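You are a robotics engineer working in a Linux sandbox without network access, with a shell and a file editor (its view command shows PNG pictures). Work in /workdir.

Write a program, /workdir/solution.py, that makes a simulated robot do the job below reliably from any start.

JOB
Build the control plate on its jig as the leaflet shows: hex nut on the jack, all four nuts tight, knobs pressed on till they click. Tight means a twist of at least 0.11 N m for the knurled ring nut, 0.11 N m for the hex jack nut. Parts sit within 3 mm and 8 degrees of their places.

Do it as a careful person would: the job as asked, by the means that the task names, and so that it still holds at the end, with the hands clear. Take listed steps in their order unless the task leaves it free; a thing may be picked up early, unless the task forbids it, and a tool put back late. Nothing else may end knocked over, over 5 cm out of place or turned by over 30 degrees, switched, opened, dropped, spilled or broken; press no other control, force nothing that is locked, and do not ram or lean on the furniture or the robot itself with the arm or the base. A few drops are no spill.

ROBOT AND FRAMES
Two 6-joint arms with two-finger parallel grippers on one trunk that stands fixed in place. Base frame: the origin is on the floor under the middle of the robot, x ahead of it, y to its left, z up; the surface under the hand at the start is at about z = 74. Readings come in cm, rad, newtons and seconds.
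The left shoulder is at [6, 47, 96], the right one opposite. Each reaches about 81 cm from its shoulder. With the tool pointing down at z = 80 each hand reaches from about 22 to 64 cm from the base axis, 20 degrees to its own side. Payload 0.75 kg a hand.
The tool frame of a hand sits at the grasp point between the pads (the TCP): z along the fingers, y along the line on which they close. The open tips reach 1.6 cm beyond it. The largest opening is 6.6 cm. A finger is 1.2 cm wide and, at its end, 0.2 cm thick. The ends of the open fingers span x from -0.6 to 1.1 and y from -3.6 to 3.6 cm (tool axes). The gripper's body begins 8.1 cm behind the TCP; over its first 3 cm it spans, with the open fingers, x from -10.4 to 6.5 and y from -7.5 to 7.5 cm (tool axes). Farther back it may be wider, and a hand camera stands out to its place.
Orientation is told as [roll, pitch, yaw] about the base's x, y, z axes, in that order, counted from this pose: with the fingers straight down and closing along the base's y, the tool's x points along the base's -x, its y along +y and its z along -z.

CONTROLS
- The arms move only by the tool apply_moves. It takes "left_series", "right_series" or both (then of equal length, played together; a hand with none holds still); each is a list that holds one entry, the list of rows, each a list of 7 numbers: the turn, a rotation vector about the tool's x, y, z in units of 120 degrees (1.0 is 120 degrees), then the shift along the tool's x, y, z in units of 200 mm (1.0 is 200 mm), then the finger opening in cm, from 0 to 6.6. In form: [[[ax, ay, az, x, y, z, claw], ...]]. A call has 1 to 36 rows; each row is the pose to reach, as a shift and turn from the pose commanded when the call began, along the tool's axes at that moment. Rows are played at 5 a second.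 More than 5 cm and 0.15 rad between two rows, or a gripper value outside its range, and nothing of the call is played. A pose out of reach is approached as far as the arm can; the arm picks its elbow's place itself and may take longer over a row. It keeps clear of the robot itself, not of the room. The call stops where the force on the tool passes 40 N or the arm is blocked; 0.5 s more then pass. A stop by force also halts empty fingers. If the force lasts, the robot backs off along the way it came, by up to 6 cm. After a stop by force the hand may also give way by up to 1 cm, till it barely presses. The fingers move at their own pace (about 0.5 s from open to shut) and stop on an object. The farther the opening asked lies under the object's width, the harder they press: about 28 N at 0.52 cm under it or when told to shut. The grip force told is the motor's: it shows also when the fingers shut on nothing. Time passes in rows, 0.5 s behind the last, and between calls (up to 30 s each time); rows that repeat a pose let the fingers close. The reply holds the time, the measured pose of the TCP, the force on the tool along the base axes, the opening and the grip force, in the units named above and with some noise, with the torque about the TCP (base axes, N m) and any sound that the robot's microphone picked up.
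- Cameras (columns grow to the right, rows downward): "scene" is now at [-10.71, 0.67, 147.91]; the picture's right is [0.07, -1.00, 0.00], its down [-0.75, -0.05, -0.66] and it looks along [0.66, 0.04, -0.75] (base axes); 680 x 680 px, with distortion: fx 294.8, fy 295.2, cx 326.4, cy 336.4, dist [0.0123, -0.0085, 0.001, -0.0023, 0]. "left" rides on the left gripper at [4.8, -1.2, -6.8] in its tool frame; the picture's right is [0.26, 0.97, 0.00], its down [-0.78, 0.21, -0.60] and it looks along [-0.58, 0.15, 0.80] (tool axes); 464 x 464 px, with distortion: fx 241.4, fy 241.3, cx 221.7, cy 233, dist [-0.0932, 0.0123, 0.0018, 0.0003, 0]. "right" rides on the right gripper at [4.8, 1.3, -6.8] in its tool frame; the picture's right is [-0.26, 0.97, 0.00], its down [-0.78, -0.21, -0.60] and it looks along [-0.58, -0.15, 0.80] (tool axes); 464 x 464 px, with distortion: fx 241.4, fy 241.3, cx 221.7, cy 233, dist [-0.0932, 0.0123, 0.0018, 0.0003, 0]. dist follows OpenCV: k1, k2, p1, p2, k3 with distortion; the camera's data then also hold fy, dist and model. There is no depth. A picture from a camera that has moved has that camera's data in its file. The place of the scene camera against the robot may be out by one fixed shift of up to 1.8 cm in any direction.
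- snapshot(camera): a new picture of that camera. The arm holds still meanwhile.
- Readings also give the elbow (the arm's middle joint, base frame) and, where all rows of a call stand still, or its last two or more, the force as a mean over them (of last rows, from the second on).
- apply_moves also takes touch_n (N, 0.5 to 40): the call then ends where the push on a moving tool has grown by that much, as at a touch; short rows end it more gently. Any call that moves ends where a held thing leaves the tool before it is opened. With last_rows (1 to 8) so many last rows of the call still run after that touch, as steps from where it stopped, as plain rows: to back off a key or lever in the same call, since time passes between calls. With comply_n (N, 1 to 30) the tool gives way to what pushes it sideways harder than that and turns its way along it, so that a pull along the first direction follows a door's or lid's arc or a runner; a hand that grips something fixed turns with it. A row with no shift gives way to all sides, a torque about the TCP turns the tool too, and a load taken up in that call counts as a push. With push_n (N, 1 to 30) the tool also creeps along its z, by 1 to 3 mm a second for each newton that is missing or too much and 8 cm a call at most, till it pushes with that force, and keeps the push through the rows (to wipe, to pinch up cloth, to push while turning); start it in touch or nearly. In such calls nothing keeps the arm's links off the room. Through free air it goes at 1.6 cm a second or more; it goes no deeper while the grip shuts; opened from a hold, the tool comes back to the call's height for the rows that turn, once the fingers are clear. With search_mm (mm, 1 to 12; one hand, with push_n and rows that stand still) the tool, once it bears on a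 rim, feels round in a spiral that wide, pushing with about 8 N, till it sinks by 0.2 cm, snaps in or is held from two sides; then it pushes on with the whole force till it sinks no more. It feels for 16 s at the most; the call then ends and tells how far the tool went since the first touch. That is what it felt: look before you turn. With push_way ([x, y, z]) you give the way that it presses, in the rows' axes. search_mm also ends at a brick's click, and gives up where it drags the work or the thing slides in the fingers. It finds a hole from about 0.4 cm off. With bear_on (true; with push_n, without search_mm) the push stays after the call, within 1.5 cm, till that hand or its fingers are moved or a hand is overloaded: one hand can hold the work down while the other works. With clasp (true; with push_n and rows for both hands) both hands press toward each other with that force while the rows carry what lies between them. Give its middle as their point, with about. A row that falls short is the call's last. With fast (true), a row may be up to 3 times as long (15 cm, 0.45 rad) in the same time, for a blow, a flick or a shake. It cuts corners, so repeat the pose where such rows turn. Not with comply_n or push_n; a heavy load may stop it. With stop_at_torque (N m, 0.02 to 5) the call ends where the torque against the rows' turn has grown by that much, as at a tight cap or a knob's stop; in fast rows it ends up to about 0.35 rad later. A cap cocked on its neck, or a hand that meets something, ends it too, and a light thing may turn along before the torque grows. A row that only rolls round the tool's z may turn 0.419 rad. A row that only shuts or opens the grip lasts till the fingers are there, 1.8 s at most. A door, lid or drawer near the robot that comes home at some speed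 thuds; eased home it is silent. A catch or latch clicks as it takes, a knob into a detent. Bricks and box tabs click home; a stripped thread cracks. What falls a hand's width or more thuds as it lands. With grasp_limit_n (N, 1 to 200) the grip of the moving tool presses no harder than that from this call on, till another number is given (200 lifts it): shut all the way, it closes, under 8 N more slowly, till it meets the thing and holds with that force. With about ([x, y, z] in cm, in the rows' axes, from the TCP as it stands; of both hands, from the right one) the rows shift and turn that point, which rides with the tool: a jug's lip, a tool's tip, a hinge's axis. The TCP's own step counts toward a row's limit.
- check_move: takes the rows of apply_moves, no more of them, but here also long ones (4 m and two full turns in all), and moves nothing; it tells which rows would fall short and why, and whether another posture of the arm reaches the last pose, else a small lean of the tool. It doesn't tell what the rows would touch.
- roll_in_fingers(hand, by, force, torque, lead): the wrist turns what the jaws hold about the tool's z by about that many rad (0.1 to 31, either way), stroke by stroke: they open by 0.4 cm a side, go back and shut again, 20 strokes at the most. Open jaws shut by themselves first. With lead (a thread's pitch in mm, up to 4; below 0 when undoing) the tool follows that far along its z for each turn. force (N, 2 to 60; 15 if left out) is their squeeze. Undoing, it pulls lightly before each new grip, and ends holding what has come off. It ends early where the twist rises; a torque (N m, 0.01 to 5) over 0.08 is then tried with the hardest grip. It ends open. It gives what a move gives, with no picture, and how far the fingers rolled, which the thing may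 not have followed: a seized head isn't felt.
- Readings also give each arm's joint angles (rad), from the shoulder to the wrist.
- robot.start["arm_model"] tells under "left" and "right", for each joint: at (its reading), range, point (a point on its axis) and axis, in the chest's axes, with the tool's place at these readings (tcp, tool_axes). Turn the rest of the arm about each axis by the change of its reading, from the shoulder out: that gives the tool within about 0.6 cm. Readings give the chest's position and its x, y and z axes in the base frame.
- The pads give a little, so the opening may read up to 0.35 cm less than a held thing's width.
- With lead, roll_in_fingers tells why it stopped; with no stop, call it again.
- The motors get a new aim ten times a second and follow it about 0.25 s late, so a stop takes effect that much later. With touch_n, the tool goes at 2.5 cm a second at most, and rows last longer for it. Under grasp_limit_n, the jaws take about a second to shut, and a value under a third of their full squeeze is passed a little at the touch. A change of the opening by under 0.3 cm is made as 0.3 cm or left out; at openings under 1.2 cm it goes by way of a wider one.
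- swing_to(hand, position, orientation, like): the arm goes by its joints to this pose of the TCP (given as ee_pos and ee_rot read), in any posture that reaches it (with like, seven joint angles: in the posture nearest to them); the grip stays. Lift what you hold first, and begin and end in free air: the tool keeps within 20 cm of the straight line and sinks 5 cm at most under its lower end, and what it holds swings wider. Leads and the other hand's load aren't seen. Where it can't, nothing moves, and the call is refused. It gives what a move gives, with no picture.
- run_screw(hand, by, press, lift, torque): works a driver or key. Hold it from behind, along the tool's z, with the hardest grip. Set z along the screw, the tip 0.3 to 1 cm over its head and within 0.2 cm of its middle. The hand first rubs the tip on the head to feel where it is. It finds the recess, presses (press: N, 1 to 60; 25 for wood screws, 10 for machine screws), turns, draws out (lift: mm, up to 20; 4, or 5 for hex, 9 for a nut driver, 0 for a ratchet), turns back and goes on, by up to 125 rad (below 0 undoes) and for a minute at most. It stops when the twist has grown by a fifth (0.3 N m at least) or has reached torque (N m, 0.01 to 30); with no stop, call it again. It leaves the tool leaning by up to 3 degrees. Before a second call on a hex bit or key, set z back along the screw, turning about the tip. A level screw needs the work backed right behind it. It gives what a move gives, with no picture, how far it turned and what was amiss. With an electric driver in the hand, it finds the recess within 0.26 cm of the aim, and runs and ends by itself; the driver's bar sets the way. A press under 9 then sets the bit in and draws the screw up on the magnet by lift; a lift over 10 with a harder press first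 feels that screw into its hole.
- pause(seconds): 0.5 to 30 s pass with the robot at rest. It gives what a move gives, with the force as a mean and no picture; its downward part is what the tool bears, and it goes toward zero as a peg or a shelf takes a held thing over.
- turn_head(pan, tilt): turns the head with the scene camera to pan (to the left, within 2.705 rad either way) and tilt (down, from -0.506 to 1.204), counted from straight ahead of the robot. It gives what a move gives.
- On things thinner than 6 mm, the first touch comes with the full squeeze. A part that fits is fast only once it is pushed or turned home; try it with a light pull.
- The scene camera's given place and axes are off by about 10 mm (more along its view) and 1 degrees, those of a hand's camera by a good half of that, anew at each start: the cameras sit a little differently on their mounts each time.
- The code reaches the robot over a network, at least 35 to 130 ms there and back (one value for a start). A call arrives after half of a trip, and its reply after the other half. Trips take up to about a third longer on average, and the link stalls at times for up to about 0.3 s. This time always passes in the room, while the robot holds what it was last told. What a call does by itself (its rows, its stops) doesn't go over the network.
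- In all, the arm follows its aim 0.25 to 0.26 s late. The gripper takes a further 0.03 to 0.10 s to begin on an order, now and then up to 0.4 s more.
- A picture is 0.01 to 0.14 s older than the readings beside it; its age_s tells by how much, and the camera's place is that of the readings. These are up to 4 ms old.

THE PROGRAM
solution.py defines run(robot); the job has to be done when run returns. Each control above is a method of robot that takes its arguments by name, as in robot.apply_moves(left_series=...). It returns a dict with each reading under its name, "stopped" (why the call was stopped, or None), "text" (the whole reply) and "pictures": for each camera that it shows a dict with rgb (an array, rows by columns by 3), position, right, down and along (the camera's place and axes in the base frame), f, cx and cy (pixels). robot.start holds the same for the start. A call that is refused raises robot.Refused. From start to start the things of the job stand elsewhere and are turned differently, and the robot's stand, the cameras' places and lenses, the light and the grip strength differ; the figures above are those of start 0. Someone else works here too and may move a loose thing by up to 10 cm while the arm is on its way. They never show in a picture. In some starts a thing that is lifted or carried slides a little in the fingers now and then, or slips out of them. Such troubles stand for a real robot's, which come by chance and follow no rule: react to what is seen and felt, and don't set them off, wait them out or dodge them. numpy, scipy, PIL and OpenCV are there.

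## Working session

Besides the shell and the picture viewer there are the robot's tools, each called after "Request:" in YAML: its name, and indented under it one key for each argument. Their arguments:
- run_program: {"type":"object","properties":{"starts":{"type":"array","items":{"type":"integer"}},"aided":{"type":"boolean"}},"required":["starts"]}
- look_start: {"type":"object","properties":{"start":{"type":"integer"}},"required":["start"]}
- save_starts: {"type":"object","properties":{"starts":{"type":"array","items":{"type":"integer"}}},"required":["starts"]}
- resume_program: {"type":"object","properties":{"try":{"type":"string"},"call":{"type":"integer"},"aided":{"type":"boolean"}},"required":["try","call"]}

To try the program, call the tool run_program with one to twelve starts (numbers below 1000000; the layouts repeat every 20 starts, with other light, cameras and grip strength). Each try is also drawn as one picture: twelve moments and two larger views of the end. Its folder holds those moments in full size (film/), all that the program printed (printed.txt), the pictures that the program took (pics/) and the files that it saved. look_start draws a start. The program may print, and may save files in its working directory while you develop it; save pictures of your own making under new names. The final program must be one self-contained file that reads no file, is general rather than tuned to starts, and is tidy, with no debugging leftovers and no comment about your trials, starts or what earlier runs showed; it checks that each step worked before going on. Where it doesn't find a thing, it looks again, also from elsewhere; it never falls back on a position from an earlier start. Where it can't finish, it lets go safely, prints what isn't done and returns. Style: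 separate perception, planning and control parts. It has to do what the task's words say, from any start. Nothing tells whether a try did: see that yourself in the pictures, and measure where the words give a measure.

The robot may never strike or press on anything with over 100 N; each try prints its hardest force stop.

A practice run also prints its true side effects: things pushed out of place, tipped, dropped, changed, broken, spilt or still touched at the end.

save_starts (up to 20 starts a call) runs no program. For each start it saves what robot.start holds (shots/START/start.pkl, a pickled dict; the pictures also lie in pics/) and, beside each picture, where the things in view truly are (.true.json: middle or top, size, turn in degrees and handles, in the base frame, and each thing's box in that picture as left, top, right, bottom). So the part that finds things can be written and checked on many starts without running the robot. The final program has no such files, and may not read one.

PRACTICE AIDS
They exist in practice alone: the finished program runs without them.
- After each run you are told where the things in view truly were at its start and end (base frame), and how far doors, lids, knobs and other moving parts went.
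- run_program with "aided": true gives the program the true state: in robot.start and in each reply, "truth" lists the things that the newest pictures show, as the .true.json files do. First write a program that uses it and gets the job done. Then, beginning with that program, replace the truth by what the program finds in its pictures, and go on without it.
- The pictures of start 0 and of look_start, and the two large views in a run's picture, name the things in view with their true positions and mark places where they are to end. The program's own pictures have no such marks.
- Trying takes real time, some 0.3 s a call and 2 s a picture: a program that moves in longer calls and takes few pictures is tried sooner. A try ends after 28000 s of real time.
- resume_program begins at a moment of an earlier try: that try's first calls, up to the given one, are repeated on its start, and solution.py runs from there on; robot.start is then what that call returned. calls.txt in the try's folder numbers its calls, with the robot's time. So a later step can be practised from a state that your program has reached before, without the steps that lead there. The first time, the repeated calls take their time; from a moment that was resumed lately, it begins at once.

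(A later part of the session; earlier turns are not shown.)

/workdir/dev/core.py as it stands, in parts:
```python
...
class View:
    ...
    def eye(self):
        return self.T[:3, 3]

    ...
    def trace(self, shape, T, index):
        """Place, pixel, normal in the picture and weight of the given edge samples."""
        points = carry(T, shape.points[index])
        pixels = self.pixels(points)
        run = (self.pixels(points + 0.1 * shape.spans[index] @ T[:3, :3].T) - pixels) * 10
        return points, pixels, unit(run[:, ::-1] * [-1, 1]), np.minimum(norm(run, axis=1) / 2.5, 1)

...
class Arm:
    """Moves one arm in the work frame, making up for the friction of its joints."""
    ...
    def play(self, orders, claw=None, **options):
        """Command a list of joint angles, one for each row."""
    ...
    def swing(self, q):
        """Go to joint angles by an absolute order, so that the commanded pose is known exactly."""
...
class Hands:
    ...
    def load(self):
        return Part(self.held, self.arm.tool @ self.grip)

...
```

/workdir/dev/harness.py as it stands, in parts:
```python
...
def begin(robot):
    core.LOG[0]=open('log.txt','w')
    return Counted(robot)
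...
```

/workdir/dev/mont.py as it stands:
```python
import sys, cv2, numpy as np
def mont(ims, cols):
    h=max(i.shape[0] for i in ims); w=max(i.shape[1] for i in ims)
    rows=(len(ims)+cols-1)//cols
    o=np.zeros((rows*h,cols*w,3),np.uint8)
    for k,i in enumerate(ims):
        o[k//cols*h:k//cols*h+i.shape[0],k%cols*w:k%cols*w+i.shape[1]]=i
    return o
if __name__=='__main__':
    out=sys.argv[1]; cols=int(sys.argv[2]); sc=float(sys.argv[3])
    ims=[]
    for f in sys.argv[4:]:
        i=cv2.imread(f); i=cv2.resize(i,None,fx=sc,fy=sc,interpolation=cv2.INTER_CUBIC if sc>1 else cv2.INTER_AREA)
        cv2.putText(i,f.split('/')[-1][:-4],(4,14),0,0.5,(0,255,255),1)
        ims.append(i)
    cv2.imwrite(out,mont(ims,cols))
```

Request:
run_program:
  starts: [4]

```text
start 4: the program ran to its end; ended at 42 s after 39 calls; force stops 0; side effects: none; picture: runs/046_start4/film.png
truly, at the start (base frame, cm): control pot middle [37.5, -11.0, 75.6], turned 40.0 degrees; control pot middle [64.1, 12.8, 75.6], turned -87.0 degrees; control pot middle [50.7, 7.7, 75.6], turned -147.0 degrees; jack socket middle [45.9, 6.2, 75.5], turned 2.0 degrees; bare control plate middle [62.0, -10.0, 75.8], turned -90.0 degrees; brass washer middle [47.4, -25.9, 75.7], turned 90.0 degrees; brass washer middle [51.8, -25.9, 75.7], turned 90.0 degrees; brass washer middle [56.2, -25.9, 75.7], turned 90.0 degrees; brass washer middle [60.6, -25.9, 75.7], turned 90.0 degrees; knurled ring nut middle [47.4, -31.5, 75.8], turned 90.0 degrees; knurled ring nut middle [51.8, -31.5, 75.8], turned 90.0 degrees; knurled ring nut middle [56.2, -31.5, 75.8], turned 90.0 degrees; hex jack nut middle [60.6, -31.5, 75.8], turned 90.0 degrees; cream dome knob middle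 [55.6, 10.5, 74.9], turned 35.0 degrees; cream dome knob middle [52.6, 20.4, 74.9], turned -172.0 degrees; cream dome knob middle [63.5, 8.9, 74.9], turned -92.0 degrees
truly, at the end (base frame, cm): control pot middle [37.5, -11.0, 75.6], turned 40.0 degrees; control pot middle [64.1, 12.8, 75.6], turned -87.0 degrees; control pot middle [50.7, 7.7, 75.6], turned -147.0 degrees; jack socket middle [45.9, 6.2, 75.5], turned 2.0 degrees; bare control plate middle [62.0, -10.0, 75.8], turned -90.0 degrees; brass washer middle [47.4, -25.9, 75.7], turned 90.0 degrees; brass washer middle [51.8, -25.9, 75.7], turned 90.0 degrees; cream dome knob middle [55.6, 10.5, 74.9], turned 35.0 degrees; cream dome knob middle [52.6, 20.4, 74.9], turned -172.0 degrees; cream dome knob middle [63.5, 8.9, 74.9], turned -92.0 degrees; control plate leaflet middle [79.5, -15.7, 87.3], turned -89.0 degrees; red pickup middle [38.5, 27.5, 75.0], turned -87.0 degrees; blue pickup middle [46.5, 27.5, 75.0], turned -94.0 degrees; pick tin middle [55.0, 28.5, 74.9], turned -90.0 degrees; screw pack middle [63.5, 28.0, 74.9], turned -85.0 degrees; yellow lead middle [43.5, -47.5, 74.2]
.0, 0.606, 0.0, 1.421, 0.005] q [-242.  412.   -2. 1420.] chest [-0.0, 0.01, 95.98] [1.0, 0.0, 0.0]
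roll pos [49.14, -6.8, 78.45] J [0.75, 1.138, 0.0, 0.593, -0.002, 1.429, 0.099] q [-239.  399.   -2. 1429.] chest [-0.0, 0.01, 95.98] [1.0, 0.0, 0.0]
roll pos [49.15, -6.82, 78.44] J [0.75, 1.138, 0.0, 0.593, -0.002, 1.429, 0.005] q [-241.  404.   -4. 1425.] chest [-0.0, 0.01, 95.98] [1.0, 0.0, 0.0]
roll pos [49.16, -6.82, 78.43] J [0.75, 1.138, 0.0, 0.593, -0.003, 1.429, 0.099] q [-238.  398.   -3. 1429.] chest [-0.0, 0.01, 95.98] [1.0, 0.0, 0.0]
roll pos [49.09, -6.79, 78.47] J [0.75, 1.138, 0.0, 0.592, 0.0, 1.433, 0.005] q [-237.  395.    0. 1434.] chest [-0.0, 0.01, 95.98] [1.0, 0.0, 0.0]
roll pos [49.1, -6.79, 78.47] J [0.75, 1.138, 0.0, 0.59, 0.0, 1.433, 0.094] q [-236.  393.   -0. 1435.] chest [-0.0, 0.01, 95.98] [1.0, 0.0, 0.0]
roll pos [49.11, -6.83, 78.43] J [0.75, 1.14, 0.0, 0.592, -0.002, 1.433, 0.009] q [-237.  397.   -2. 1432.] chest [-0.0, 0.01, 95.98] [1.0, 0.0, 0.0]
roll pos [49.06, -6.84, 78.32] J [0.75, 1.14, 0.0, 0.595, 0.0, 1.431, 0.098] q [-236.  397.   -2. 1432.] chest [-0.0, 0.01, 95.98] [1.0, 0.0, 0.0]
roll pos [49.04, -6.84, 78.32] J [0.75, 1.14, 0.0, 0.593, 0.0, 1.433, 0.003] q [-237.  401.    0. 1430.] chest [-0.0, 0.01, 95.98] [1.0, 0.0, 0.0]
shoulder pos [49.08, -6.81, 78.31] J [0.75, 1.14, 0.0, 0.593, 0.0, 1.431, 0.002] q [-236.  399.    0. 1429.] chest [-0.0, 0.01, 95.98] [1.0, 0.0, 0.0]
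shoulder pos [49.04, -6.85, 78.31] J [0.75, 1.14, 0.0, 0.593, 0.0, 1.435, 0.002] q [-236.  399.    0. 1432.] chest [-0.0, 0.01, 95.98] [1.0, 0.0, 0.0]
shoulder pos [49.09, -6.8, 78.3] J [0.75, 1.14, 0.0, 0.593, 0.0, 1.431, 0.002] q [-235.  397.    0. 1430.] chest [-0.0, 0.01, 95.98] [1.0, 0.0, 0.0]
shoulder pos [49.13, -6.75, 78.47] J [0.75, 1.143, 0.0, 0.581, 0.0, 1.44, 0.002] q [-232.  385.    0. 1439.] chest [-0.0, 0.01, 95.98] [1.0, 0.0, 0.0]
shoulder pos [49.18, -6.74, 78.41] J [0.75, 1.145, 0.0, 0.581, 0.0, 1.436, 0.002] q [-233.  388.    0. 1433.] chest [-0.0, 0.01, 95.98] [1.0, 0.0, 0.0]
shoulder pos [49.13, -6.78, 78.39] J [0.75, 1.145, 0.0, 0.581, 0.0, 1.438, 0.002] q [-233.  389.    0. 1436.] chest [-0.0, 0.01, 95.98] [1.0, 0.0, 0.0]
shoulder pos [49.16, -6.75, 78.38] J [0.75, 1.145, 0.0, 0.581, 0.0, 1.436, 0.002] q [-232.  389.    0. 1434.] chest [-0.0, 0.01, 95.98] [1.0, 0.0, 0.0]
shoulder pos [49.15, -6.76, 78.36] J [0.75, 1.145, 0.0, 0.581, 0.0, 1.436, 0.002] q [-233.  391.    0. 1432.] chest [-0.0, 0.01, 95.98] [1.0, 0.0, 0.0]
```

```bash
cd /workdir; cut -c1-150 runs/046_start4/printed.txt | head -30; cat runs/046_start4/calls.txt | head -12 | cut -c1-250
```

```text
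swung pos [49.02, -7.07, 78.49] J [0.749, 1.126, 0.0, 0.614, 0.0, 1.428, 0.007] q [-249.  418.    0. 1428.] chest [-0.0, 0.01, 95.98] [1.0, 0.0, 0.0]
pause pos [49.09, -7.03, 78.48] J [0.749, 1.129, 0.0, 0.611, 0.0, 1.428, 0.007] q [-247.  415.    0. 1426.] chest [-0.0, 0.01, 95.98] [1.0, 0.0, 0.0]
pause pos [49.1, -7.01, 78.49] J [0.749, 1.129, 0.0, 0.609, 0.0, 1.426, 0.007] q [-246.  411.    0. 1428.] chest [-0.0, 0.01, 95.98] [1.0, 0.0, 0.0]
pause pos [49.12, -6.96, 78.46] J [0.749, 1.129, 0.0, 0.609, 0.0, 1.424, 0.007] q [-248.  417.    0. 1421.] chest [-0.0, 0.01, 95.98] [1.0, 0.0, 0.0]
pause pos [49.12, -6.95, 78.45] J [0.749, 1.129, 0.0, 0.607, 0.0, 1.424, 0.005] q [-247.  416.    0. 1421.] chest [-0.0, 0.01, 95.98] [1.0, 0.0, 0.0]
pause pos [49.12, -6.94, 78.44] J [0.749, 1.129, 0.0, 0.607, 0.0, 1.424, 0.005] q [-246.  414.    0. 1422.] chest [-0.0, 0.01, 95.98] [1.0, 0.0, 0.0]
pause pos [49.12, -6.93, 78.42] J [0.749, 1.129, 0.0, 0.607, 0.0, 1.424, 0.005] q [-245.  414.    0. 1422.] chest [-0.0, 0.01, 95.98] [1.0, 0.0, 0.0]
pause pos [49.12, -6.92, 78.41] J [0.749, 1.131, 0.0, 0.607, 0.0, 1.424, 0.005] q [-245.  413.    0. 1422.] chest [-0.0, 0.01, 95.98] [1.0, 0.0, 0.0]
pause pos [49.12, -6.91, 78.42] J [0.749, 1.131, 0.0, 0.607, 0.0, 1.424, 0.005] q [-244.  411.    0. 1423.] chest [-0.0, 0.01, 95.98] [1.0, 0.0, 0.0]
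zero1 pos [49.12, -6.91, 78.41] J [0.749, 1.131, 0.0, 0.607, 0.0, 1.422, 0.005] q [-244.  411.    0. 1423.] chest [-0.0, 0.01, 95.98] [1.0, 0.0, 0.0]
zero1 pos [49.12, -6.9, 78.4] J [0.749, 1.131, 0.0, 0.607, 0.0, 1.422, 0.005] q [-244.  410.    0. 1423.] chest [-0.0, 0.01, 95.98] [1.0, 0.0, 0.0]
zero1 pos [49.12, -6.9, 78.39] J [0.749, 1.131, 0.0, 0.607, 0.0, 1.422, 0.005] q [-243.  410.    0. 1423.] chest [-0.0, 0.01, 95.98] [1.0, 0.0, 0.0]
zero1 pos [49.12, -6.9, 78.39] J [0.749, 1.131, 0.0, 0.607, 0.0, 1.422, 0.005] q [-243.  410.    0. 1423.] chest [-0.0, 0.01, 95.98] [1.0, 0.0, 0.0]
zero1 pos [49.12, -6.89, 78.38] J [0.749, 1.131, 0.0, 0.607, 0.0, 1.422, 0.005] q [-243.  409.    0. 1423.] chest [-0.0, 0.01, 95.98] [1.0, 0.0, 0.0]
zero1 pos [49.12, -6.89, 78.37] J [0.749, 1.131, 0.0, 0.607, 0.0, 1.422, 0.005] q [-243.  409.    0. 1423.] chest [-0.0, 0.01, 95.98] [1.0, 0.0, 0.0]
zero1 pos [49.1, -6.89, 78.36] J [0.75, 1.133, 0.0, 0.607, 0.0, 1.422, 0.005] q [-244.  412.    0. 1422.] chest [-0.0, 0.01, 95.98] [1.0, 0.0, 0.0]
zero1 pos [49.1, -6.88, 78.35] J [0.75, 1.133, 0.0, 0.607, 0.0, 1.422, 0.005] q [-243.  411.    0. 1422.] chest [-0.0, 0.01, 95.98] [1.0, 0.0, 0.0]
zero6 pos [49.1, -6.88, 78.33] J [0.75, 1.133, 0.0, 0.607, 0.0, 1.422, 0.005] q [-243.  411.    0. 1422.] chest [-0.0, 0.01, 95.98] [1.0, 0.0, 0.0]
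zero6 pos [49.1, -6.88, 78.31] J [0.75, 1.133, 0.0, 0.607, 0.0, 1.422, 0.005] q [-242.  411.    0. 1421.] chest [-0.0, 0.01, 95.98] [1.0, 0.0, 0.0]
zero6 pos [49.1, -6.87, 78.3] J [0.75, 1.133, 0.0, 0.606, 0.0, 1.422, 0.005] q [-242.  410.    0. 1421.] chest [-0.0, 0.01, 95.98] [1.0, 0.0, 0.0]
zero6 pos [49.1, -6.87, 78.29] J [0.75, 1.133, 0.0, 0.606, 0.0, 1.421, 0.005] q [-242.  410.    0. 1421.] chest [-0.0, 0.01, 95.98] [1.0, 0.0, 0.0]
zero6 pos [49.09, -6.87, 78.27] J [0.75, 1.134, 0.0, 0.606, 0.0, 1.421, 0.005] q [-242.  411.    0. 1420.] chest [-0.0, 0.01, 95.98] [1.0, 0.0, 0.0]
zero6 pos [49.09, -6.87, 78.25] J [0.75, 1.134, 0.0, 0.606, 0.0, 1.421, 0.005] q [-242.  412.   -2. 1420.] chest [-0.0, 0.01, 95.98] [1.0, 0.0, 0.0]
roll pos [49.14, -6.8, 78.45] J [0.75, 1.138, 0.0, 0.593, -0.002, 1.429, 0.099] q [-239.  399.   -2. 1429.] chest [-0.0, 0.01, 95.98] [1.0, 0.0, 0.0]
roll pos [49.15, -6.82, 78.44] J [0.75, 1.138, 0.0, 0.593, -0.002, 1.429, 0.005] q [-241.  404.   -4. 1425.] chest [-0.0, 0.01, 95.98] [1.0, 0.0, 0.0]
roll pos [49.16, -6.82, 78.43] J [0.75, 1.138, 0.0, 0.593, -0.003, 1.429, 0.099] q [-238.  398.   -3. 1429.] chest [-0.0, 0.01, 95.98] [1.0, 0.0, 0.0]
roll pos [49.09, -6.79, 78.47] J [0.75, 1.138, 0.0, 0.592, 0.0, 1.433, 0.005] q [-237.  395.    0. 1434.] chest [-0.0, 0.01, 95.98] [1.0, 0.0, 0.0]
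roll pos [49.1, -6.79, 78.47] J [0.75, 1.138, 0.0, 0.59, 0.0, 1.433, 0.094] q [-236.  393.   -0. 1435.] chest [-0.0, 0.01, 95.98] [1.0, 0.0, 0.0]
roll pos [49.11, -6.83, 78.43] J [0.75, 1.14, 0.0, 0.592, -0.002, 1.433, 0.009] q [-237.  397.   -2. 1432.] chest [-0.0, 0.01, 95.98] [1.0, 0.0, 0.0]
roll pos [49.06, -6.84, 78.32] J [0.75, 1.14, 0.0, 0.595, 0.0, 1.431, 0.098] q [-236.  397.   -2. 1432.] chest [-0.0, 0.01, 95.98] [1.0, 0.0, 0.0]
1 2.0 s swing_to
2 3.0 s pause
3 4.1 s pause
4 5.2 s pause
5 6.2 s pause
6 7.3 s pause
7 8.3 s pause
8 9.4 s pause
9 10.4 s pause
10 11.2 s apply_moves
11 11.9 s apply_moves
12 12.7 s apply_moves
```

```bash
cd /workdir; cat > dev/jit.py <<'E'
from harness import *
def run(robot):
    robot=begin(robot)
    arm=Arm(robot,'right')
    np.set_printoptions(precision=0,suppress=True,linewidth=200)
    def show(tag):
        r=arm.reply; J=np.array(r['right_joint angles'])[[0,1,3,4,5,6]]
        o=arm.order*[1,1,1,1,1,1]+[0,1.377,0.196,0,0,0]
        print(tag.ljust(9),'z %.2f'%r['right_ee_pos'][2],'J',np.round(J*1e3).astype(int).tolist(),'lag',np.round((J-o)*1e3).astype(int).tolist())
    q=np.array([0.75,-0.3,0.39,0,np.pi/2+0.3-0.39,0]); arm.swing(q); show('swung')
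    E=np.eye(6)
    for name,j,a in (('pitch',4,.015),('shoulder',1,.012),('forearm',3,.015),('waist',0,.01),('roll',5,.1),('pitch5',4,.005),('pitch40',4,.04)):
        arm.swing(q); show('swung')
        for i in range(10):
            arm.play([arm.order+E[j]*a*(-1)**i]*2); show(name)
    arm.swing(q); show('swung')
    for i in range(14):
        arm.play([arm.order+E[4]*0.004]*2); show('ramp')
    arm.swing(q); show('swung')
    for i in range(14):
        arm.play([arm.order+E[1]*0.004]*2); show('rampS')
    arm.swing(q); show('swung')
    for i in range(10):
        o=arm.order+E[4]*.015*(-1)**i
        arm.play([o,o+E[5]*.1,o-E[5]*.1,o+E[5]*.1,o,o]); show('pitch+r')
    for i in range(10):
        arm.swing(q+E[4]*.015*(i%2)); show('swingP')
E
```

```text
(no output)
```

Request:
run_program:
  starts: [4]

```text
start 4: the program ran to its end; ended at 134 s after 129 calls; force stops 0; side effects: none; picture: runs/047_start4/film.png
truly, at the start (base frame, cm): control pot middle [37.5, -11.0, 75.6], turned 40.0 degrees; control pot middle [64.1, 12.8, 75.6], turned -87.0 degrees; control pot middle [50.7, 7.7, 75.6], turned -147.0 degrees; jack socket middle [45.9, 6.2, 75.5], turned 2.0 degrees; bare control plate middle [62.0, -10.0, 75.8], turned -90.0 degrees; brass washer middle [47.4, -25.9, 75.7], turned 90.0 degrees; brass washer middle [51.8, -25.9, 75.7], turned 90.0 degrees; brass washer middle [56.2, -25.9, 75.7], turned 90.0 degrees; brass washer middle [60.6, -25.9, 75.7], turned 90.0 degrees; knurled ring nut middle [47.4, -31.5, 75.8], turned 90.0 degrees; knurled ring nut middle [51.8, -31.5, 75.8], turned 90.0 degrees; knurled ring nut middle [56.2, -31.5, 75.8], turned 90.0 degrees; hex jack nut middle [60.6, -31.5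, 75.8], turned 90.0 degrees; cream dome knob middle [55.6, 10.5, 74.9], turned 35.0 degrees; cream dome knob middle [52.6, 20.4, 74.9], turned -172.0 degrees; cream dome knob middle [63.5, 8.9, 74.9], turned -92.0 degrees
truly, at the end (base frame, cm): control pot middle [37.5, -11.0, 75.6], turned 40.0 degrees; control pot middle [64.1, 12.8, 75.6], turned -87.0 degrees; control pot middle [50.7, 7.7, 75.6], turned -147.0 degrees; jack socket middle [45.9, 6.2, 75.5], turned 2.0 degrees; bare control plate middle [62.0, -10.0, 75.8], turned -90.0 degrees; brass washer middle [47.4, -25.9, 75.7], turned 90.0 degrees; brass washer middle [51.8, -25.9, 75.7], turned 90.0 degrees; cream dome knob middle [55.6, 10.5, 74.9], turned 35.0 degrees; cream dome knob middle [52.6, 20.4, 74.9], turned -172.0 degrees; cream dome knob middle [63.5, 8.9, 74.9], turned -92.0 degrees; control plate leaflet middle [79.5, -15.7, 87.3], turned -89.0 degrees; red pickup middle [38.5, 27.5, 75.0], turned -87.0 degrees; blue pickup middle [46.5, 27.5, 75.0], turned -94.0 degrees; pick tin middle [55.0, 28.5, 74.9], turned -90.0 degrees; screw pack middle [63.5, 28.0, 74.9], turned -85.0 degrees; yellow lead middle [43.5, -47.5, 74.2]
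 0] lag [0, 16, 9, 0, -4, 0]
rampS     z 80.56 J [750, 1101, 595, 0, 1477, 0] lag [0, 12, 9, 0, -4, 0]
rampS     z 80.48 J [750, 1101, 597, 0, 1475, 0] lag [0, 8, 11, 0, -6, 0]
rampS     z 80.24 J [750, 1108, 592, 0, 1480, 0] lag [0, 11, 6, 0, -1, 0]
rampS     z 79.98 J [750, 1108, 600, 0, 1473, 0] lag [0, 7, 14, 0, -8, 0]
rampS     z 79.88 J [750, 1110, 600, 0, 1475, 0] lag [0, 5, 14, 0, -6, 0]
rampS     z 79.72 J [750, 1114, 600, 0, 1473, 0] lag [0, 5, 14, 0, -8, 0]
rampS     z 79.62 J [750, 1114, 604, 2, 1471, 0] lag [0, 1, 18, 2, -10, 0]
rampS     z 79.14 J [750, 1122, 602, 0, 1475, 0] lag [0, 5, 16, 0, -6, 0]
rampS     z 78.83 J [750, 1131, 595, 0, 1478, 0] lag [0, 10, 9, 0, -3, 0]
rampS     z 78.70 J [750, 1133, 595, 0, 1477, 0] lag [0, 8, 9, 0, -4, 0]
rampS     z 78.59 J [750, 1133, 599, 0, 1475, 0] lag [0, 4, 13, 0, -6, 0]
rampS     z 78.16 J [750, 1133, 613, 0, 1468, 0] lag [0, 0, 27, 0, -13, 0]
swung     z 78.71 J [750, 1129, 602, 2, 1475, 0] lag [0, 52, 16, 2, -6, 0]
pitch+r   z 79.46 J [750, 1122, 592, 2, 1496, 2] lag [0, 45, 6, 2, 0, 2]
pitch+r   z 79.36 J [750, 1121, 597, -2, 1475, 5] lag [0, 44, 11, -2, -6, 5]
pitch+r   z 79.34 J [750, 1117, 607, 0, 1487, 3] lag [0, 40, 21, 0, -9, 3]
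pitch+r   z 80.10 J [750, 1115, 583, -2, 1489, 0] lag [0, 38, -3, -2, 8, 0]
pitch+r   z 79.54 J [750, 1114, 604, -3, 1489, 2] lag [0, 37, 18, -3, -7, 2]
pitch+r   z 80.35 J [750, 1114, 578, 2, 1492, 0] lag [0, 37, -8, 2, 11, 0]
pitch+r   z 79.88 J [750, 1114, 595, 0, 1497, 5] lag [0, 37, 9, 0, 1, 5]
pitch+r   z 79.96 J [750, 1112, 593, 2, 1480, 3] lag [0, 35, 7, 2, -1, 3]
pitch+r   z 80.08 J [750, 1112, 590, 0, 1494, 3] lag [0, 35, 4, 0, -2, 3]
pitch+r   z 79.84 J [750, 1112, 599, -2, 1473, 5] lag [0, 35, 13, -2, -8, 5]
swingP    z 79.83 J [750, 1110, 600, -2, 1473, 0] lag [0, 33, 14, -2, -8, 0]
swingP    z 79.89 J [750, 1110, 600, -2, 1482, 0] lag [0, 33, 14, -2, -14, 0]
swingP    z 80.29 J [750, 1110, 586, -2, 1491, 0] lag [0, 33, 0, -2, 10, 0]
swingP    z 79.88 J [750, 1110, 600, -2, 1484, 0] lag [0, 33, 14, -2, -12, 0]
swingP    z 80.12 J [750, 1110, 593, 0, 1480, 0] lag [0, 33, 7, 0, -1, 0]
swingP    z 79.69 J [750, 1110, 607, 0, 1480, 0] lag [0, 33, 21, 0, -16, 0]
swingP    z 79.94 J [750, 1110, 600, 2, 1484, 0] lag [0, 33, 14, 2, 3, 0]
swingP    z 80.46 J [750, 1108, 583, 2, 1503, 0] lag [0, 31, -3, 2, 7, 0]
swingP    z 80.51 J [750, 1108, 581, 0, 1492, 0] lag [0, 31, -5, 0, 11, 0]
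swingP    z 80.12 J [750, 1108, 595, 0, 1491, 0] lag [0, 31, 9, 0, -5, 0]
```

```bash
cd /workdir; cut -c1-150 runs/047_start4/printed.txt
```

```text
swung     z 81.40 J [747, 1080, 607, 0, 1482, 5] lag [-3, 3, 21, 0, 1, 5]
swung     z 81.45 J [747, 1082, 604, 0, 1480, 3] lag [-3, 5, 18, 0, -1, 3]
pitch     z 81.44 J [747, 1082, 604, 0, 1485, 0] lag [-3, 5, 18, 0, -11, 0]
pitch     z 81.42 J [747, 1089, 588, 3, 1485, 0] lag [-3, 12, 2, 3, 4, 0]
pitch     z 81.13 J [747, 1089, 599, 0, 1489, 2] lag [-3, 12, 13, 0, -7, 2]
pitch     z 81.25 J [749, 1091, 593, 0, 1480, -2] lag [-1, 14, 7, 0, -1, -2]
pitch     z 81.14 J [750, 1091, 597, -2, 1491, 2] lag [0, 14, 11, -2, -5, 2]
pitch     z 81.34 J [750, 1091, 588, -2, 1487, 2] lag [0, 14, 2, -2, 6, 2]
pitch     z 81.07 J [750, 1091, 599, -2, 1484, 2] lag [0, 14, 13, -2, -12, 2]
pitch     z 81.16 J [750, 1091, 595, -2, 1482, 2] lag [0, 14, 9, -2, 1, 2]
pitch     z 81.17 J [750, 1091, 593, -2, 1491, 2] lag [0, 14, 7, -2, -5, 2]
pitch     z 81.32 J [750, 1091, 588, 0, 1492, 2] lag [0, 14, 2, 0, 11, 2]
swung     z 81.33 J [750, 1093, 586, -2, 1492, 2] lag [0, 16, 0, -2, 11, 2]
shoulder  z 80.74 J [750, 1100, 592, 0, 1482, 2] lag [0, 11, 6, 0, 1, 2]
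shoulder  z 80.74 J [750, 1101, 590, 0, 1482, 2] lag [0, 24, 4, 0, 1, 2]
shoulder  z 80.59 J [750, 1101, 595, -2, 1478, 2] lag [0, 12, 9, -2, -3, 2]
shoulder  z 80.59 J [750, 1101, 595, -2, 1478, 2] lag [0, 24, 9, -2, -3, 2]
shoulder  z 80.40 J [750, 1101, 602, 0, 1473, 2] lag [0, 12, 16, 0, -8, 2]
shoulder  z 80.51 J [750, 1101, 597, 0, 1478, 2] lag [0, 24, 11, 0, -3, 2]
shoulder  z 80.56 J [750, 1101, 595, 2, 1480, 2] lag [0, 12, 9, 2, -1, 2]
shoulder  z 80.66 J [750, 1101, 590, 2, 1482, 2] lag [0, 24, 4, 2, 1, 2]
shoulder  z 80.62 J [750, 1101, 592, 2, 1480, 2] lag [0, 12, 6, 2, -1, 2]
shoulder  z 80.55 J [750, 1101, 593, 2, 1480, 2] lag [0, 24, 7, 2, -1, 2]
swung     z 80.55 J [750, 1101, 593, 2, 1480, 2] lag [0, 24, 7, 2, -1, 2]
forearm   z 80.85 J [750, 1101, 583, 10, 1489, 2] lag [0, 24, -3, -5, 8, 2]
forearm   z 81.04 J [750, 1101, 576, 5, 1494, 2] lag [0, 24, -10, 5, 13, 2]
forearm   z 81.04 J [750, 1101, 578, 14, 1492, 2] lag [0, 24, -8, -1, 11, 2]
forearm   z 80.94 J [750, 1103, 579, 5, 1491, 2] lag [0, 26, -7, 5, 10, 2]
forearm   z 80.86 J [750, 1103, 583, 14, 1487, 2] lag [0, 26, -3, -1, 6, 2]
forearm   z 81.13 J [750, 1103, 574, 5, 1494, 2] lag [0, 26, -12, 5, 13, 2]
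forearm   z 80.95 J [750, 1103, 579, 14, 1485, 2] lag [0, 26, -7, -1, 4, 2]
forearm   z 80.93 J [750, 1103, 579, 2, 1489, 2] lag [0, 26, -7, 2, 8, 2]
forearm   z 80.94 J [750, 1103, 579, 10, 1491, 2] lag [0, 26, -7, -5, 10, 2]
forearm   z 80.94 J [750, 1103, 579, 5, 1489, 2] lag [0, 26, -7, 5, 8, 2]
swung     z 80.94 J [750, 1103, 579, 5, 1489, 2] lag [0, 26, -7, 5, 8, 2]
waist     z 80.66 J [759, 1103, 588, 0, 1482, 2] lag [-1, 26, 2, 0, 1, 2]
waist     z 80.47 J [756, 1103, 593, 0, 1478, 2] lag [6, 26, 7, 0, -3, 2]
waist     z 80.49 J [759, 1103, 593, 0, 1480, 2] lag [-1, 26, 7, 0, -1, 2]
waist     z 80.84 J [756, 1103, 583, 0, 1489, 0] lag [6, 26, -3, 0, 8, 0]
waist     z 80.84 J [757, 1103, 583, 0, 1489, 0] lag [-3, 26, -3, 0, 8, 0]
waist     z 80.77 J [754, 1103, 585, 0, 1484, 0] lag [4, 26, -1, 0, 3, 0]
waist     z 80.57 J [757, 1103, 592, 0, 1480, 0] lag [-3, 26, 6, 0, -1, 0]
waist     z 80.55 J [754, 1103, 592, 0, 1480, 0] lag [4, 26, 6, 0, -1, 0]
waist     z 80.59 J [757, 1103, 592, 0, 1480, 0] lag [-3, 26, 6, 0, -1, 0]
waist     z 80.51 J [754, 1103, 593, 0, 1478, 2] lag [4, 26, 7, 0, -3, 2]
swung     z 80.50 J [754, 1103, 595, 0, 1478, 2] lag [4, 26, 9, 0, -3, 2]
roll      z 80.58 J [754, 1103, 592, 0, 1484, 96] lag [4, 26, 6, 0, 3, -4]
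roll      z 80.62 J [752, 1103, 590, 0, 1485, 9] lag [2, 26, 4, 0, 4, 9]
roll      z 80.65 J [752, 1103, 590, 0, 1487, 94] lag [2, 26, 4, 0, 6, -6]
roll      z 80.67 J [752, 1103, 588, 0, 1487, 5] lag [2, 26, 2, 0, 6, 5]
roll      z 80.69 J [752, 1103, 586, 0, 1487, 96] lag [2, 26, 0, 0, 6, -4]
roll      z 80.77 J [752, 1103, 585, 0, 1485, 3] lag [2, 26, -1, 0, 4, 3]
roll      z 80.76 J [752, 1103, 585, 0, 1485, 98] lag [2, 26, -1, 0, 4, -2]
roll      z 80.74 J [752, 1103, 586, 0, 1484, 3] lag [2, 26, 0, 0, 3, 3]
roll      z 80.73 J [752, 1103, 586, 0, 1484, 94] lag [2, 26, 0, 0, 3, -6]
roll      z 80.71 J [752, 1103, 586, 0, 1482, 2] lag [2, 26, 0, 0, 1, 2]
swung     z 80.70 J [752, 1103, 588, 0, 1482, 2] lag [2, 26, 2, 0, 1, 2]
pitch5    z 80.57 J [750, 1103, 592, 2, 1484, 0] lag [0, 26, 6, 2, -2, 0]
pitch5    z 80.90 J [750, 1103, 581, 2, 1491, 0] lag [0, 26, -5, 2, 10, 0]
pitch5    z 80.50 J [750, 1103, 595, 2, 1482, 0] lag [0, 26, 9, 2, -4, 0]
pitch5    z 80.77 J [750, 1101, 585, 2, 1489, 0] lag [0, 24, -1, 2, 8, 0]
pitch5    z 80.41 J [750, 1101, 597, 2, 1480, 0] lag [0, 24, 11, 2, -6, 0]
pitch5    z 80.65 J [750, 1101, 590, 2, 1484, 0] lag [0, 24, 4, 2, 3, 0]
pitch5    z 80.41 J [750, 1101, 599, 2, 1480, 0] lag [0, 24, 13, 2, -6, 0]
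pitch5    z 80.42 J [750, 1101, 599, 2, 1480, 0] lag [0, 24, 13, 2, -1, 0]
pitch5    z 80.43 J [750, 1101, 597, 2, 1480, 0] lag [0, 24, 11, 2, -6, 0]
pitch5    z 81.10 J [750, 1101, 576, 2, 1492, 0] lag [0, 24, -10, 2, 11, 0]
swung     z 81.09 J [750, 1101, 576, 2, 1492, 0] lag [0, 24, -10, 2, 11, 0]
pitch40   z 80.90 J [750, 1101, 583, 0, 1520, 0] lag [0, 24, -3, 0, -1, 0]
pitch40   z 80.59 J [750, 1101, 593, 0, 1491, 0] lag [0, 24, 7, 0, 10, 0]
pitch40   z 80.72 J [750, 1101, 590, 0, 1525, 0] lag [0, 24, 4, 0, 4, 0]
pitch40   z 80.68 J [750, 1101, 588, 2, 1489, 0] lag [0, 24, 2, 2, 8, 0]
pitch40   z 80.73 J [750, 1101, 588, 2, 1517, 0] lag [0, 24, 2, 2, -4, 0]
pitch40   z 80.90 J [750, 1101, 581, 2, 1496, 0] lag [0, 24, -5, 2, 15, 0]
pitch40   z 80.80 J [750, 1101, 586, 0, 1515, 0] lag [0, 24, 0, 0, -6, 0]
pitch40   z 80.85 J [750, 1101, 583, 0, 1491, 0] lag [0, 24, -3, 0, 10, 0]
pitch40   z 80.76 J [750, 1103, 586, 0, 1515, 0] lag [0, 26, 0, 0, -6, 0]
pitch40   z 80.59 J [750, 1101, 592, 0, 1484, 0] lag [0, 24, 6, 0, 3, 0]
swung     z 80.59 J [750, 1101, 592, 0, 1484, 0] lag [0, 24, 6, 0, 3, 0]
ramp      z 80.60 J [750, 1101, 592, 0, 1484, 0] lag [0, 24, 6, 0, -1, 0]
ramp      z 80.62 J [750, 1101, 592, 0, 1484, 0] lag [0, 24, 6, 0, -5, 0]
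ramp      z 80.59 J [750, 1101, 592, 3, 1494, 0] lag [0, 24, 6, 3, 1, 0]
ramp      z 80.25 J [750, 1101, 604, 3, 1487, 0] lag [0, 24, 18, 3, -10, 0]
ramp      z 80.67 J [750, 1101, 590, 3, 1501, 0] lag [0, 24, 4, 3, 0, 0]
ramp      z 80.42 J [750, 1101, 599, 3, 1499, 0] lag [0, 24, 13, 3, -6, 0]
ramp      z 80.43 J [750, 1101, 599, 3, 1501, 0] lag [0, 24, 13, 3, -8, 0]
ramp      z 80.31 J [750, 1101, 604, 3, 1506, 0] lag [0, 24, 18, 3, -7, 0]
ramp      z 80.42 J [750, 1101, 600, 3, 1508, 0] lag [0, 24, 14, 3, -9, 0]
ramp      z 80.42 J [750, 1101, 600, 3, 1508, 0] lag [0, 24, 14, 3, -13, 0]
ramp      z 80.89 J [750, 1101, 585, 3, 1531, 0] lag [0, 24, -1, 3, 6, 0]
ramp      z 80.55 J [750, 1101, 597, 3, 1524, 0] lag [0, 24, 11, 3, -5, 0]
ramp      z 80.58 J [750, 1101, 597, 3, 1529, 0] lag [0, 24, 11, 3, -4, 0]
ramp      z 80.49 J [750, 1101, 600, 3, 1532, 0] lag [0, 24, 14, 3, -5, 0]
swung     z 80.76 J [750, 1101, 590, 2, 1496, 0] lag [0, 24, 4, 2, 15, 0]
rampS     z 80.80 J [750, 1101, 588, 2, 1487, 0] lag [0, 20, 2, 2, 6, 0]
rampS     z 80.59 J [750, 1101, 595, 0, 1477, 0] lag [0, 16, 9, 0, -4, 0]
rampS     z 80.56 J [750, 1101, 595, 0, 1477, 0] lag [0, 12, 9, 0, -4, 0]
rampS     z 80.48 J [750, 1101, 597, 0, 1475, 0] lag [0, 8, 11, 0, -6, 0]
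rampS     z 80.24 J [750, 1108, 592, 0, 1480, 0] lag [0, 11, 6, 0, -1, 0]
rampS     z 79.98 J [750, 1108, 600, 0, 1473, 0] lag [0, 7, 14, 0, -8, 0]
rampS     z 79.88 J [750, 1110, 600, 0, 1475, 0] lag [0, 5, 14, 0, -6, 0]
rampS     z 79.72 J [750, 1114, 600, 0, 1473, 0] lag [0, 5, 14, 0, -8, 0]
rampS     z 79.62 J [750, 1114, 604, 2, 1471, 0] lag [0, 1, 18, 2, -10, 0]
rampS     z 79.14 J [750, 1122, 602, 0, 1475, 0] lag [0, 5, 16, 0, -6, 0]
rampS     z 78.83 J [750, 1131, 595, 0, 1478, 0] lag [0, 10, 9, 0, -3, 0]
rampS     z 78.70 J [750, 1133, 595, 0, 1477, 0] lag [0, 8, 9, 0, -4, 0]
rampS     z 78.59 J [750, 1133, 599, 0, 1475, 0] lag [0, 4, 13, 0, -6, 0]
rampS     z 78.16 J [750, 1133, 613, 0, 1468, 0] lag [0, 0, 27, 0, -13, 0]
swung     z 78.71 J [750, 1129, 602, 2, 1475, 0] lag [0, 52, 16, 2, -6, 0]
pitch+r   z 79.46 J [750, 1122, 592, 2, 1496, 2] lag [0, 45, 6, 2, 0, 2]
pitch+r   z 79.36 J [750, 1121, 597, -2, 1475, 5] lag [0, 44, 11, -2, -6, 5]
pitch+r   z 79.34 J [750, 1117, 607, 0, 1487, 3] lag [0, 40, 21, 0, -9, 3]
pitch+r   z 80.10 J [750, 1115, 583, -2, 1489, 0] lag [0, 38, -3, -2, 8, 0]
pitch+r   z 79.54 J [750, 1114, 604, -3, 1489, 2] lag [0, 37, 18, -3, -7, 2]
pitch+r   z 80.35 J [750, 1114, 578, 2, 1492, 0] lag [0, 37, -8, 2, 11, 0]
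pitch+r   z 79.88 J [750, 1114, 595, 0, 1497, 5] lag [0, 37, 9, 0, 1, 5]
pitch+r   z 79.96 J [750, 1112, 593, 2, 1480, 3] lag [0, 35, 7, 2, -1, 3]
pitch+r   z 80.08 J [750, 1112, 590, 0, 1494, 3] lag [0, 35, 4, 0, -2, 3]
pitch+r   z 79.84 J [750, 1112, 599, -2, 1473, 5] lag [0, 35, 13, -2, -8, 5]
swingP    z 79.83 J [750, 1110, 600, -2, 1473, 0] lag [0, 33, 14, -2, -8, 0]
swingP    z 79.89 J [750, 1110, 600, -2, 1482, 0] lag [0, 33, 14, -2, -14, 0]
swingP    z 80.29 J [750, 1110, 586, -2, 1491, 0] lag [0, 33, 0, -2, 10, 0]
swingP    z 79.88 J [750, 1110, 600, -2, 1484, 0] lag [0, 33, 14, -2, -12, 0]
swingP    z 80.12 J [750, 1110, 593, 0, 1480, 0] lag [0, 33, 7, 0, -1, 0]
swingP    z 79.69 J [750, 1110, 607, 0, 1480, 0] lag [0, 33, 21, 0, -16, 0]
swingP    z 79.94 J [750, 1110, 600, 2, 1484, 0] lag [0, 33, 14, 2, 3, 0]
swingP    z 80.46 J [750, 1108, 583, 2, 1503, 0] lag [0, 31, -3, 2, 7, 0]
swingP    z 80.51 J [750, 1108, 581, 0, 1492, 0] lag [0, 31, -5, 0, 11, 0]
swingP    z 80.12 J [750, 1108, 595, 0, 1491, 0] lag [0, 31, 9, 0, -5, 0]
```

```bash
cd /workdir; cat > dev/t46.py <<'E'
import pickle,glob,numpy as np,sys
rows=[]
for R in sorted(glob.glob('/workdir/runs/'+sys.argv[1]+'_start*')):
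    f=open(R+'/trace.pkl','rb'); L=[]
    while True:
        try: L.append(pickle.load(f))
        except EOFError: break
    for i in range(2,len(L)-1):
        d=L[i]
        if d['who'][1:3]==['follow','turn_nut'] and L[i-1]['who'][1]=='clamp':
            c=L[i-1]; p=L[i-2]; n=L[i+1]
            sway=abs(d['order'][0]-c['order'][0])>0.03
            rows.append((int(R.split('start')[-1]),c['order'][2],sway,p['tip'][2],c['tip'][2]-p['tip'][2],d['tip'][2]-c['tip'][2],n['tip'][2]-d['tip'][2],(c['q']-c['order'])[1]*1e3,(d['q']-d['order'])[1]*1e3,c['lag'][0,1]*1e3,bool(d['stopped']),d['opening']))
r=np.array(rows,float)
def st(x): return f'{x.mean():6.2f}±{x.std():.2f} max {x.max():5.2f}'
for sway in (0,1):
  for a,b in ((0.3,0.42),(0.42,0.5),(0.5,0.65),(0.65,0.9),(0.9,2)):
    s=r[(r[:,1]>=a)&(r[:,1]<b)&(r[:,2]==sway)&(r[:,10]==0)]
    if len(s): print(f'sway {sway} bend {a}-{b} n={len(s):3d} clamp {st(s[:,4])} stroke {st(s[:,5])} open {st(s[:,6])} lagS {st(s[:,7])} end {s[:,8].mean():.0f} model {s[:,9].mean():.0f}',sorted(set(s[:,0].astype(int).tolist())))
s=r[(r[:,10]==0)&(r[:,1]<0.5)]
for a in range(-10,35,5):
    t=s[(s[:,7]>=a)&(s[:,7]<a+5)]
    if len(t): print(a,len(t),st(t[:,5]))
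E
python3 dev/t46.py 045; for s in 181 182 184 185 186 188 189 190 193 197 199; do echo -n "$s poised "; grep -c poised runs/045_start$s/log.txt | tr '\n' ' '; echo -n "strokes "; grep -c " regrip " runs/045_start$s/log.txt; done; grep -h -B6 "TROUBLE the fingers have jumped" runs/045_start18[29]/log.txt | cut -c1-170
```

```text
sway 0 bend 0.3-0.42 n= 40 clamp  -0.00±0.04 max  0.14 stroke  -0.04±0.06 max  0.25 open  -0.02±0.12 max  0.51 lagS  10.96±6.19 max 21.48 end 13 model 13 [181, 182, 184, 188, 189, 197, 199]
sway 0 bend 0.42-0.5 n= 47 clamp  -0.01±0.05 max  0.26 stroke  -0.01±0.13 max  0.64 open  -0.04±0.08 max  0.38 lagS  10.96±9.34 max 46.88 end 12 model 12 [181, 182, 184, 186, 188, 189, 197, 199]
sway 0 bend 0.5-0.65 n= 17 clamp  -0.02±0.06 max  0.16 stroke  -0.04±0.07 max  0.11 open  -0.03±0.08 max  0.19 lagS  10.47±5.40 max 16.86 end 11 model 14 [186, 189, 190, 199]
sway 0 bend 0.65-0.9 n= 90 clamp  -0.01±0.02 max  0.06 stroke  -0.03±0.03 max  0.04 open  -0.04±0.03 max  0.03 lagS   6.93±3.58 max 18.52 end 7 model 7 [181, 182, 184, 185, 186, 188, 189, 190, 193, 197, 199]
sway 0 bend 0.9-2 n=101 clamp  -0.01±0.02 max  0.03 stroke  -0.04±0.02 max  0.01 open  -0.03±0.02 max  0.01 lagS   3.78±2.46 max 10.52 end 4 model 6 [181, 184, 185, 186, 189, 190, 193, 197, 199]
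sway 1 bend 0.3-0.42 n= 67 clamp   0.02±0.07 max  0.27 stroke   0.00±0.09 max  0.33 open  -0.03±0.17 max  0.39 lagS  11.74±4.71 max 21.01 end 13 model 15 [182, 184]
-10 1  -0.04±0.00 max -0.04
-5 4  -0.06±0.03 max -0.02
0 14  -0.03±0.03 max  0.02
5 48  -0.03±0.03 max  0.03
10 50  -0.01±0.07 max  0.33
15 26  -0.03±0.09 max  0.25
20 8   0.07±0.14 max  0.33
25 1  -0.02±0.00 max -0.02
181 poised 59 strokes 39
182 poised 161 strokes 74
184 poised 91 strokes 55
185 poised 47 strokes 39
186 poised 46 strokes 42
188 poised 49 strokes 40
189 poised 65 strokes 44
190 poised 50 strokes 42
193 poised 42 strokes 40
197 poised 48 strokes 39
199 poised 53 strokes 39
[1608] poised [3.641 3.74 ] 0.025
[1609] regrip -0.001 1.550 [0.201 6.251 3.806]
[1610] stroke [True, 0.07] 2.200 1.363 1.487 False [-0.19 -0.34  0.04] [-0.084  6.13   3.797] [-7.9  5.   0.1] 1.550 -0.005
[1613] glide 1 [-0.02   0.013  0.087]
[1614] poised [3.657 3.735] 0.082
[1615] regrip 0.313 0.470 [0.551 6.273 4.136]
[1615] TROUBLE the fingers have jumped on the ring nut
--
[1110] stroke [] 0 0.120 0.096 False [-0.19  0.06  0.21] [ 0.273 -6.392  3.764] [2.3 3.9 1.1] 1.430 -0.027
[1112] station right 0.709 0.691 338.578 [ 0.043  0.018  0.034 -0.     0.001 -0.001]
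[1112] nut 34.007 0.767 [ 0.022 -6.278  3.458] 0.282 0.021
[1114] glide 1 [ 0.018 -0.04   0.017]
[1115] poised [3.571 3.642] 0.060
[1116] regrip 0.317 0.000 [ 0.34  -6.381  3.928]
[1116] TROUBLE the fingers have jumped on the hex nut
```

```bash
cd /workdir; for s in 181 182 185 186 188 189 190 193 197 199; do echo -n "$s: "; tail -14 runs/045_start$s/log.txt | grep "sight" | awk '{printf "%s %s %s %s %s| ", $3,$4,$5,$6,$8}'; echo; done; cd runs/045_start183; ls o0*found.jpg | head -50 | tr '\n' ' '; python3 ../../dev/mont.py /workdir/v/m.png 3 1.2 o0191_held.jpg o0199_found.jpg o0241_found.jpg; python3 - <<'E'
import pickle,cv2,numpy as np,glob
ims=[]
for n in ['0185_seen','0199_found','0241_found','0267_found']:
    d=pickle.load(open(f'v{n}.pkl','rb')); im=cv2.imdecode(d['png'],1)[:,:,::-1].copy(); im=cv2.resize(im,None,fx=1.5,fy=1.5)
    cv2.putText(im,n,(4,20),0,.6,(0,255,255),2); ims.append(im)
cv2.imwrite('/workdir/v/m.png',np.vstack([np.hstack(ims[i:i+2]) for i in (0,2)]))
E
```

```text
181: plate 0 seated 0.995 0.750| pot 6.300 seated 0.919 0.806| pot 2.100 seated 0.846 0.860| pot -2.100 seated 0.967 0.813| 
182: plate 0 askew 0.993 0.630| plate 0 seated 1.000 0.898| pot 6.300 seated 0.890 0.831| pot 2.100 seated 0.826 0.765| pot -2.100 seated 0.935 0.723| 
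185: plate 0 seated 1.000 0.685| pot 6.300 seated 0.871 0.840| pot 2.100 seated 0.849 0.826| pot -2.100 seated 0.967 0.784| 
186: plate 0 seated 1.000 0.678| pot 6.300 seated 0.990 0.812| pot 2.100 seated 0.862 0.864| pot -2.100 seated 0.880 0.865| 
188: plate 0 seated 1.000 0.722| pot 6.300 seated 1.000 0.793| pot 2.100 missing 0.074 0.349| pot 2.100 missing 0.204 0.306| pot -2.100 seated 0.935 0.790| 
189: plate 0 seated 1.000 0.740| pot 6.300 seated 0.915 0.820| pot 2.100 seated 0.789 0.855| pot -2.100 seated 0.795 0.872| 
190: plate 0 seated 0.994 0.695| pot 6.300 seated 0.863 0.823| pot 2.100 seated 0.773 0.875| pot -2.100 seated 0.859 0.885| 
193: plate 0 seated 0.997 0.760| pot 6.300 seated 1.000 0.824| pot 2.100 seated 0.847 0.889| pot -2.100 seated 0.855 0.879| 
197: plate 0 seated 1.000 0.700| pot 6.300 seated 0.949 0.785| pot 2.100 seated 0.843 0.824| pot -2.100 seated 0.847 0.851| 
199: plate 0 seated 0.997 0.706| pot 6.300 seated 0.860 0.821| pot 2.100 seated 0.809 0.819| pot -2.100 seated 0.938 0.758| 
o0024_found.jpg o0026_found.jpg o0028_found.jpg o0030_found.jpg o0032_found.jpg o0055_found.jpg o0057_found.jpg o0059_found.jpg o0061_found.jpg o0065_found.jpg o0090_found.jpg o0116_found.jpg o0147_found.jpg o0183_found.jpg o0199_found.jpg o0205_found.jpg o0209_found.jpg o0211_found.jpg o0213_found.jpg o0215_found.jpg o0217_found.jpg o0219_found.jpg o0221_found.jpg o0223_found.jpg o0225_found.jpg o0227_found.jpg o0229_found.jpg o0231_found.jpg o0233_found.jpg o0235_found.jpg o0237_found.jpg o0239_found.jpg o0241_found.jpg o0262_found.jpg o0264_found.jpg o0267_found.jpg o0275_found.jpg o0279_found.jpg o0281_found.jpg o0283_found.jpg o0285_found.jpg o0287_found.jpg o0289_found.jpg o0291_found.jpg o0293_found.jpg o0295_found.jpg o0297_found.jpg o0299_found.jpg o0301_found.jpg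 o0303_found.jpg 
```

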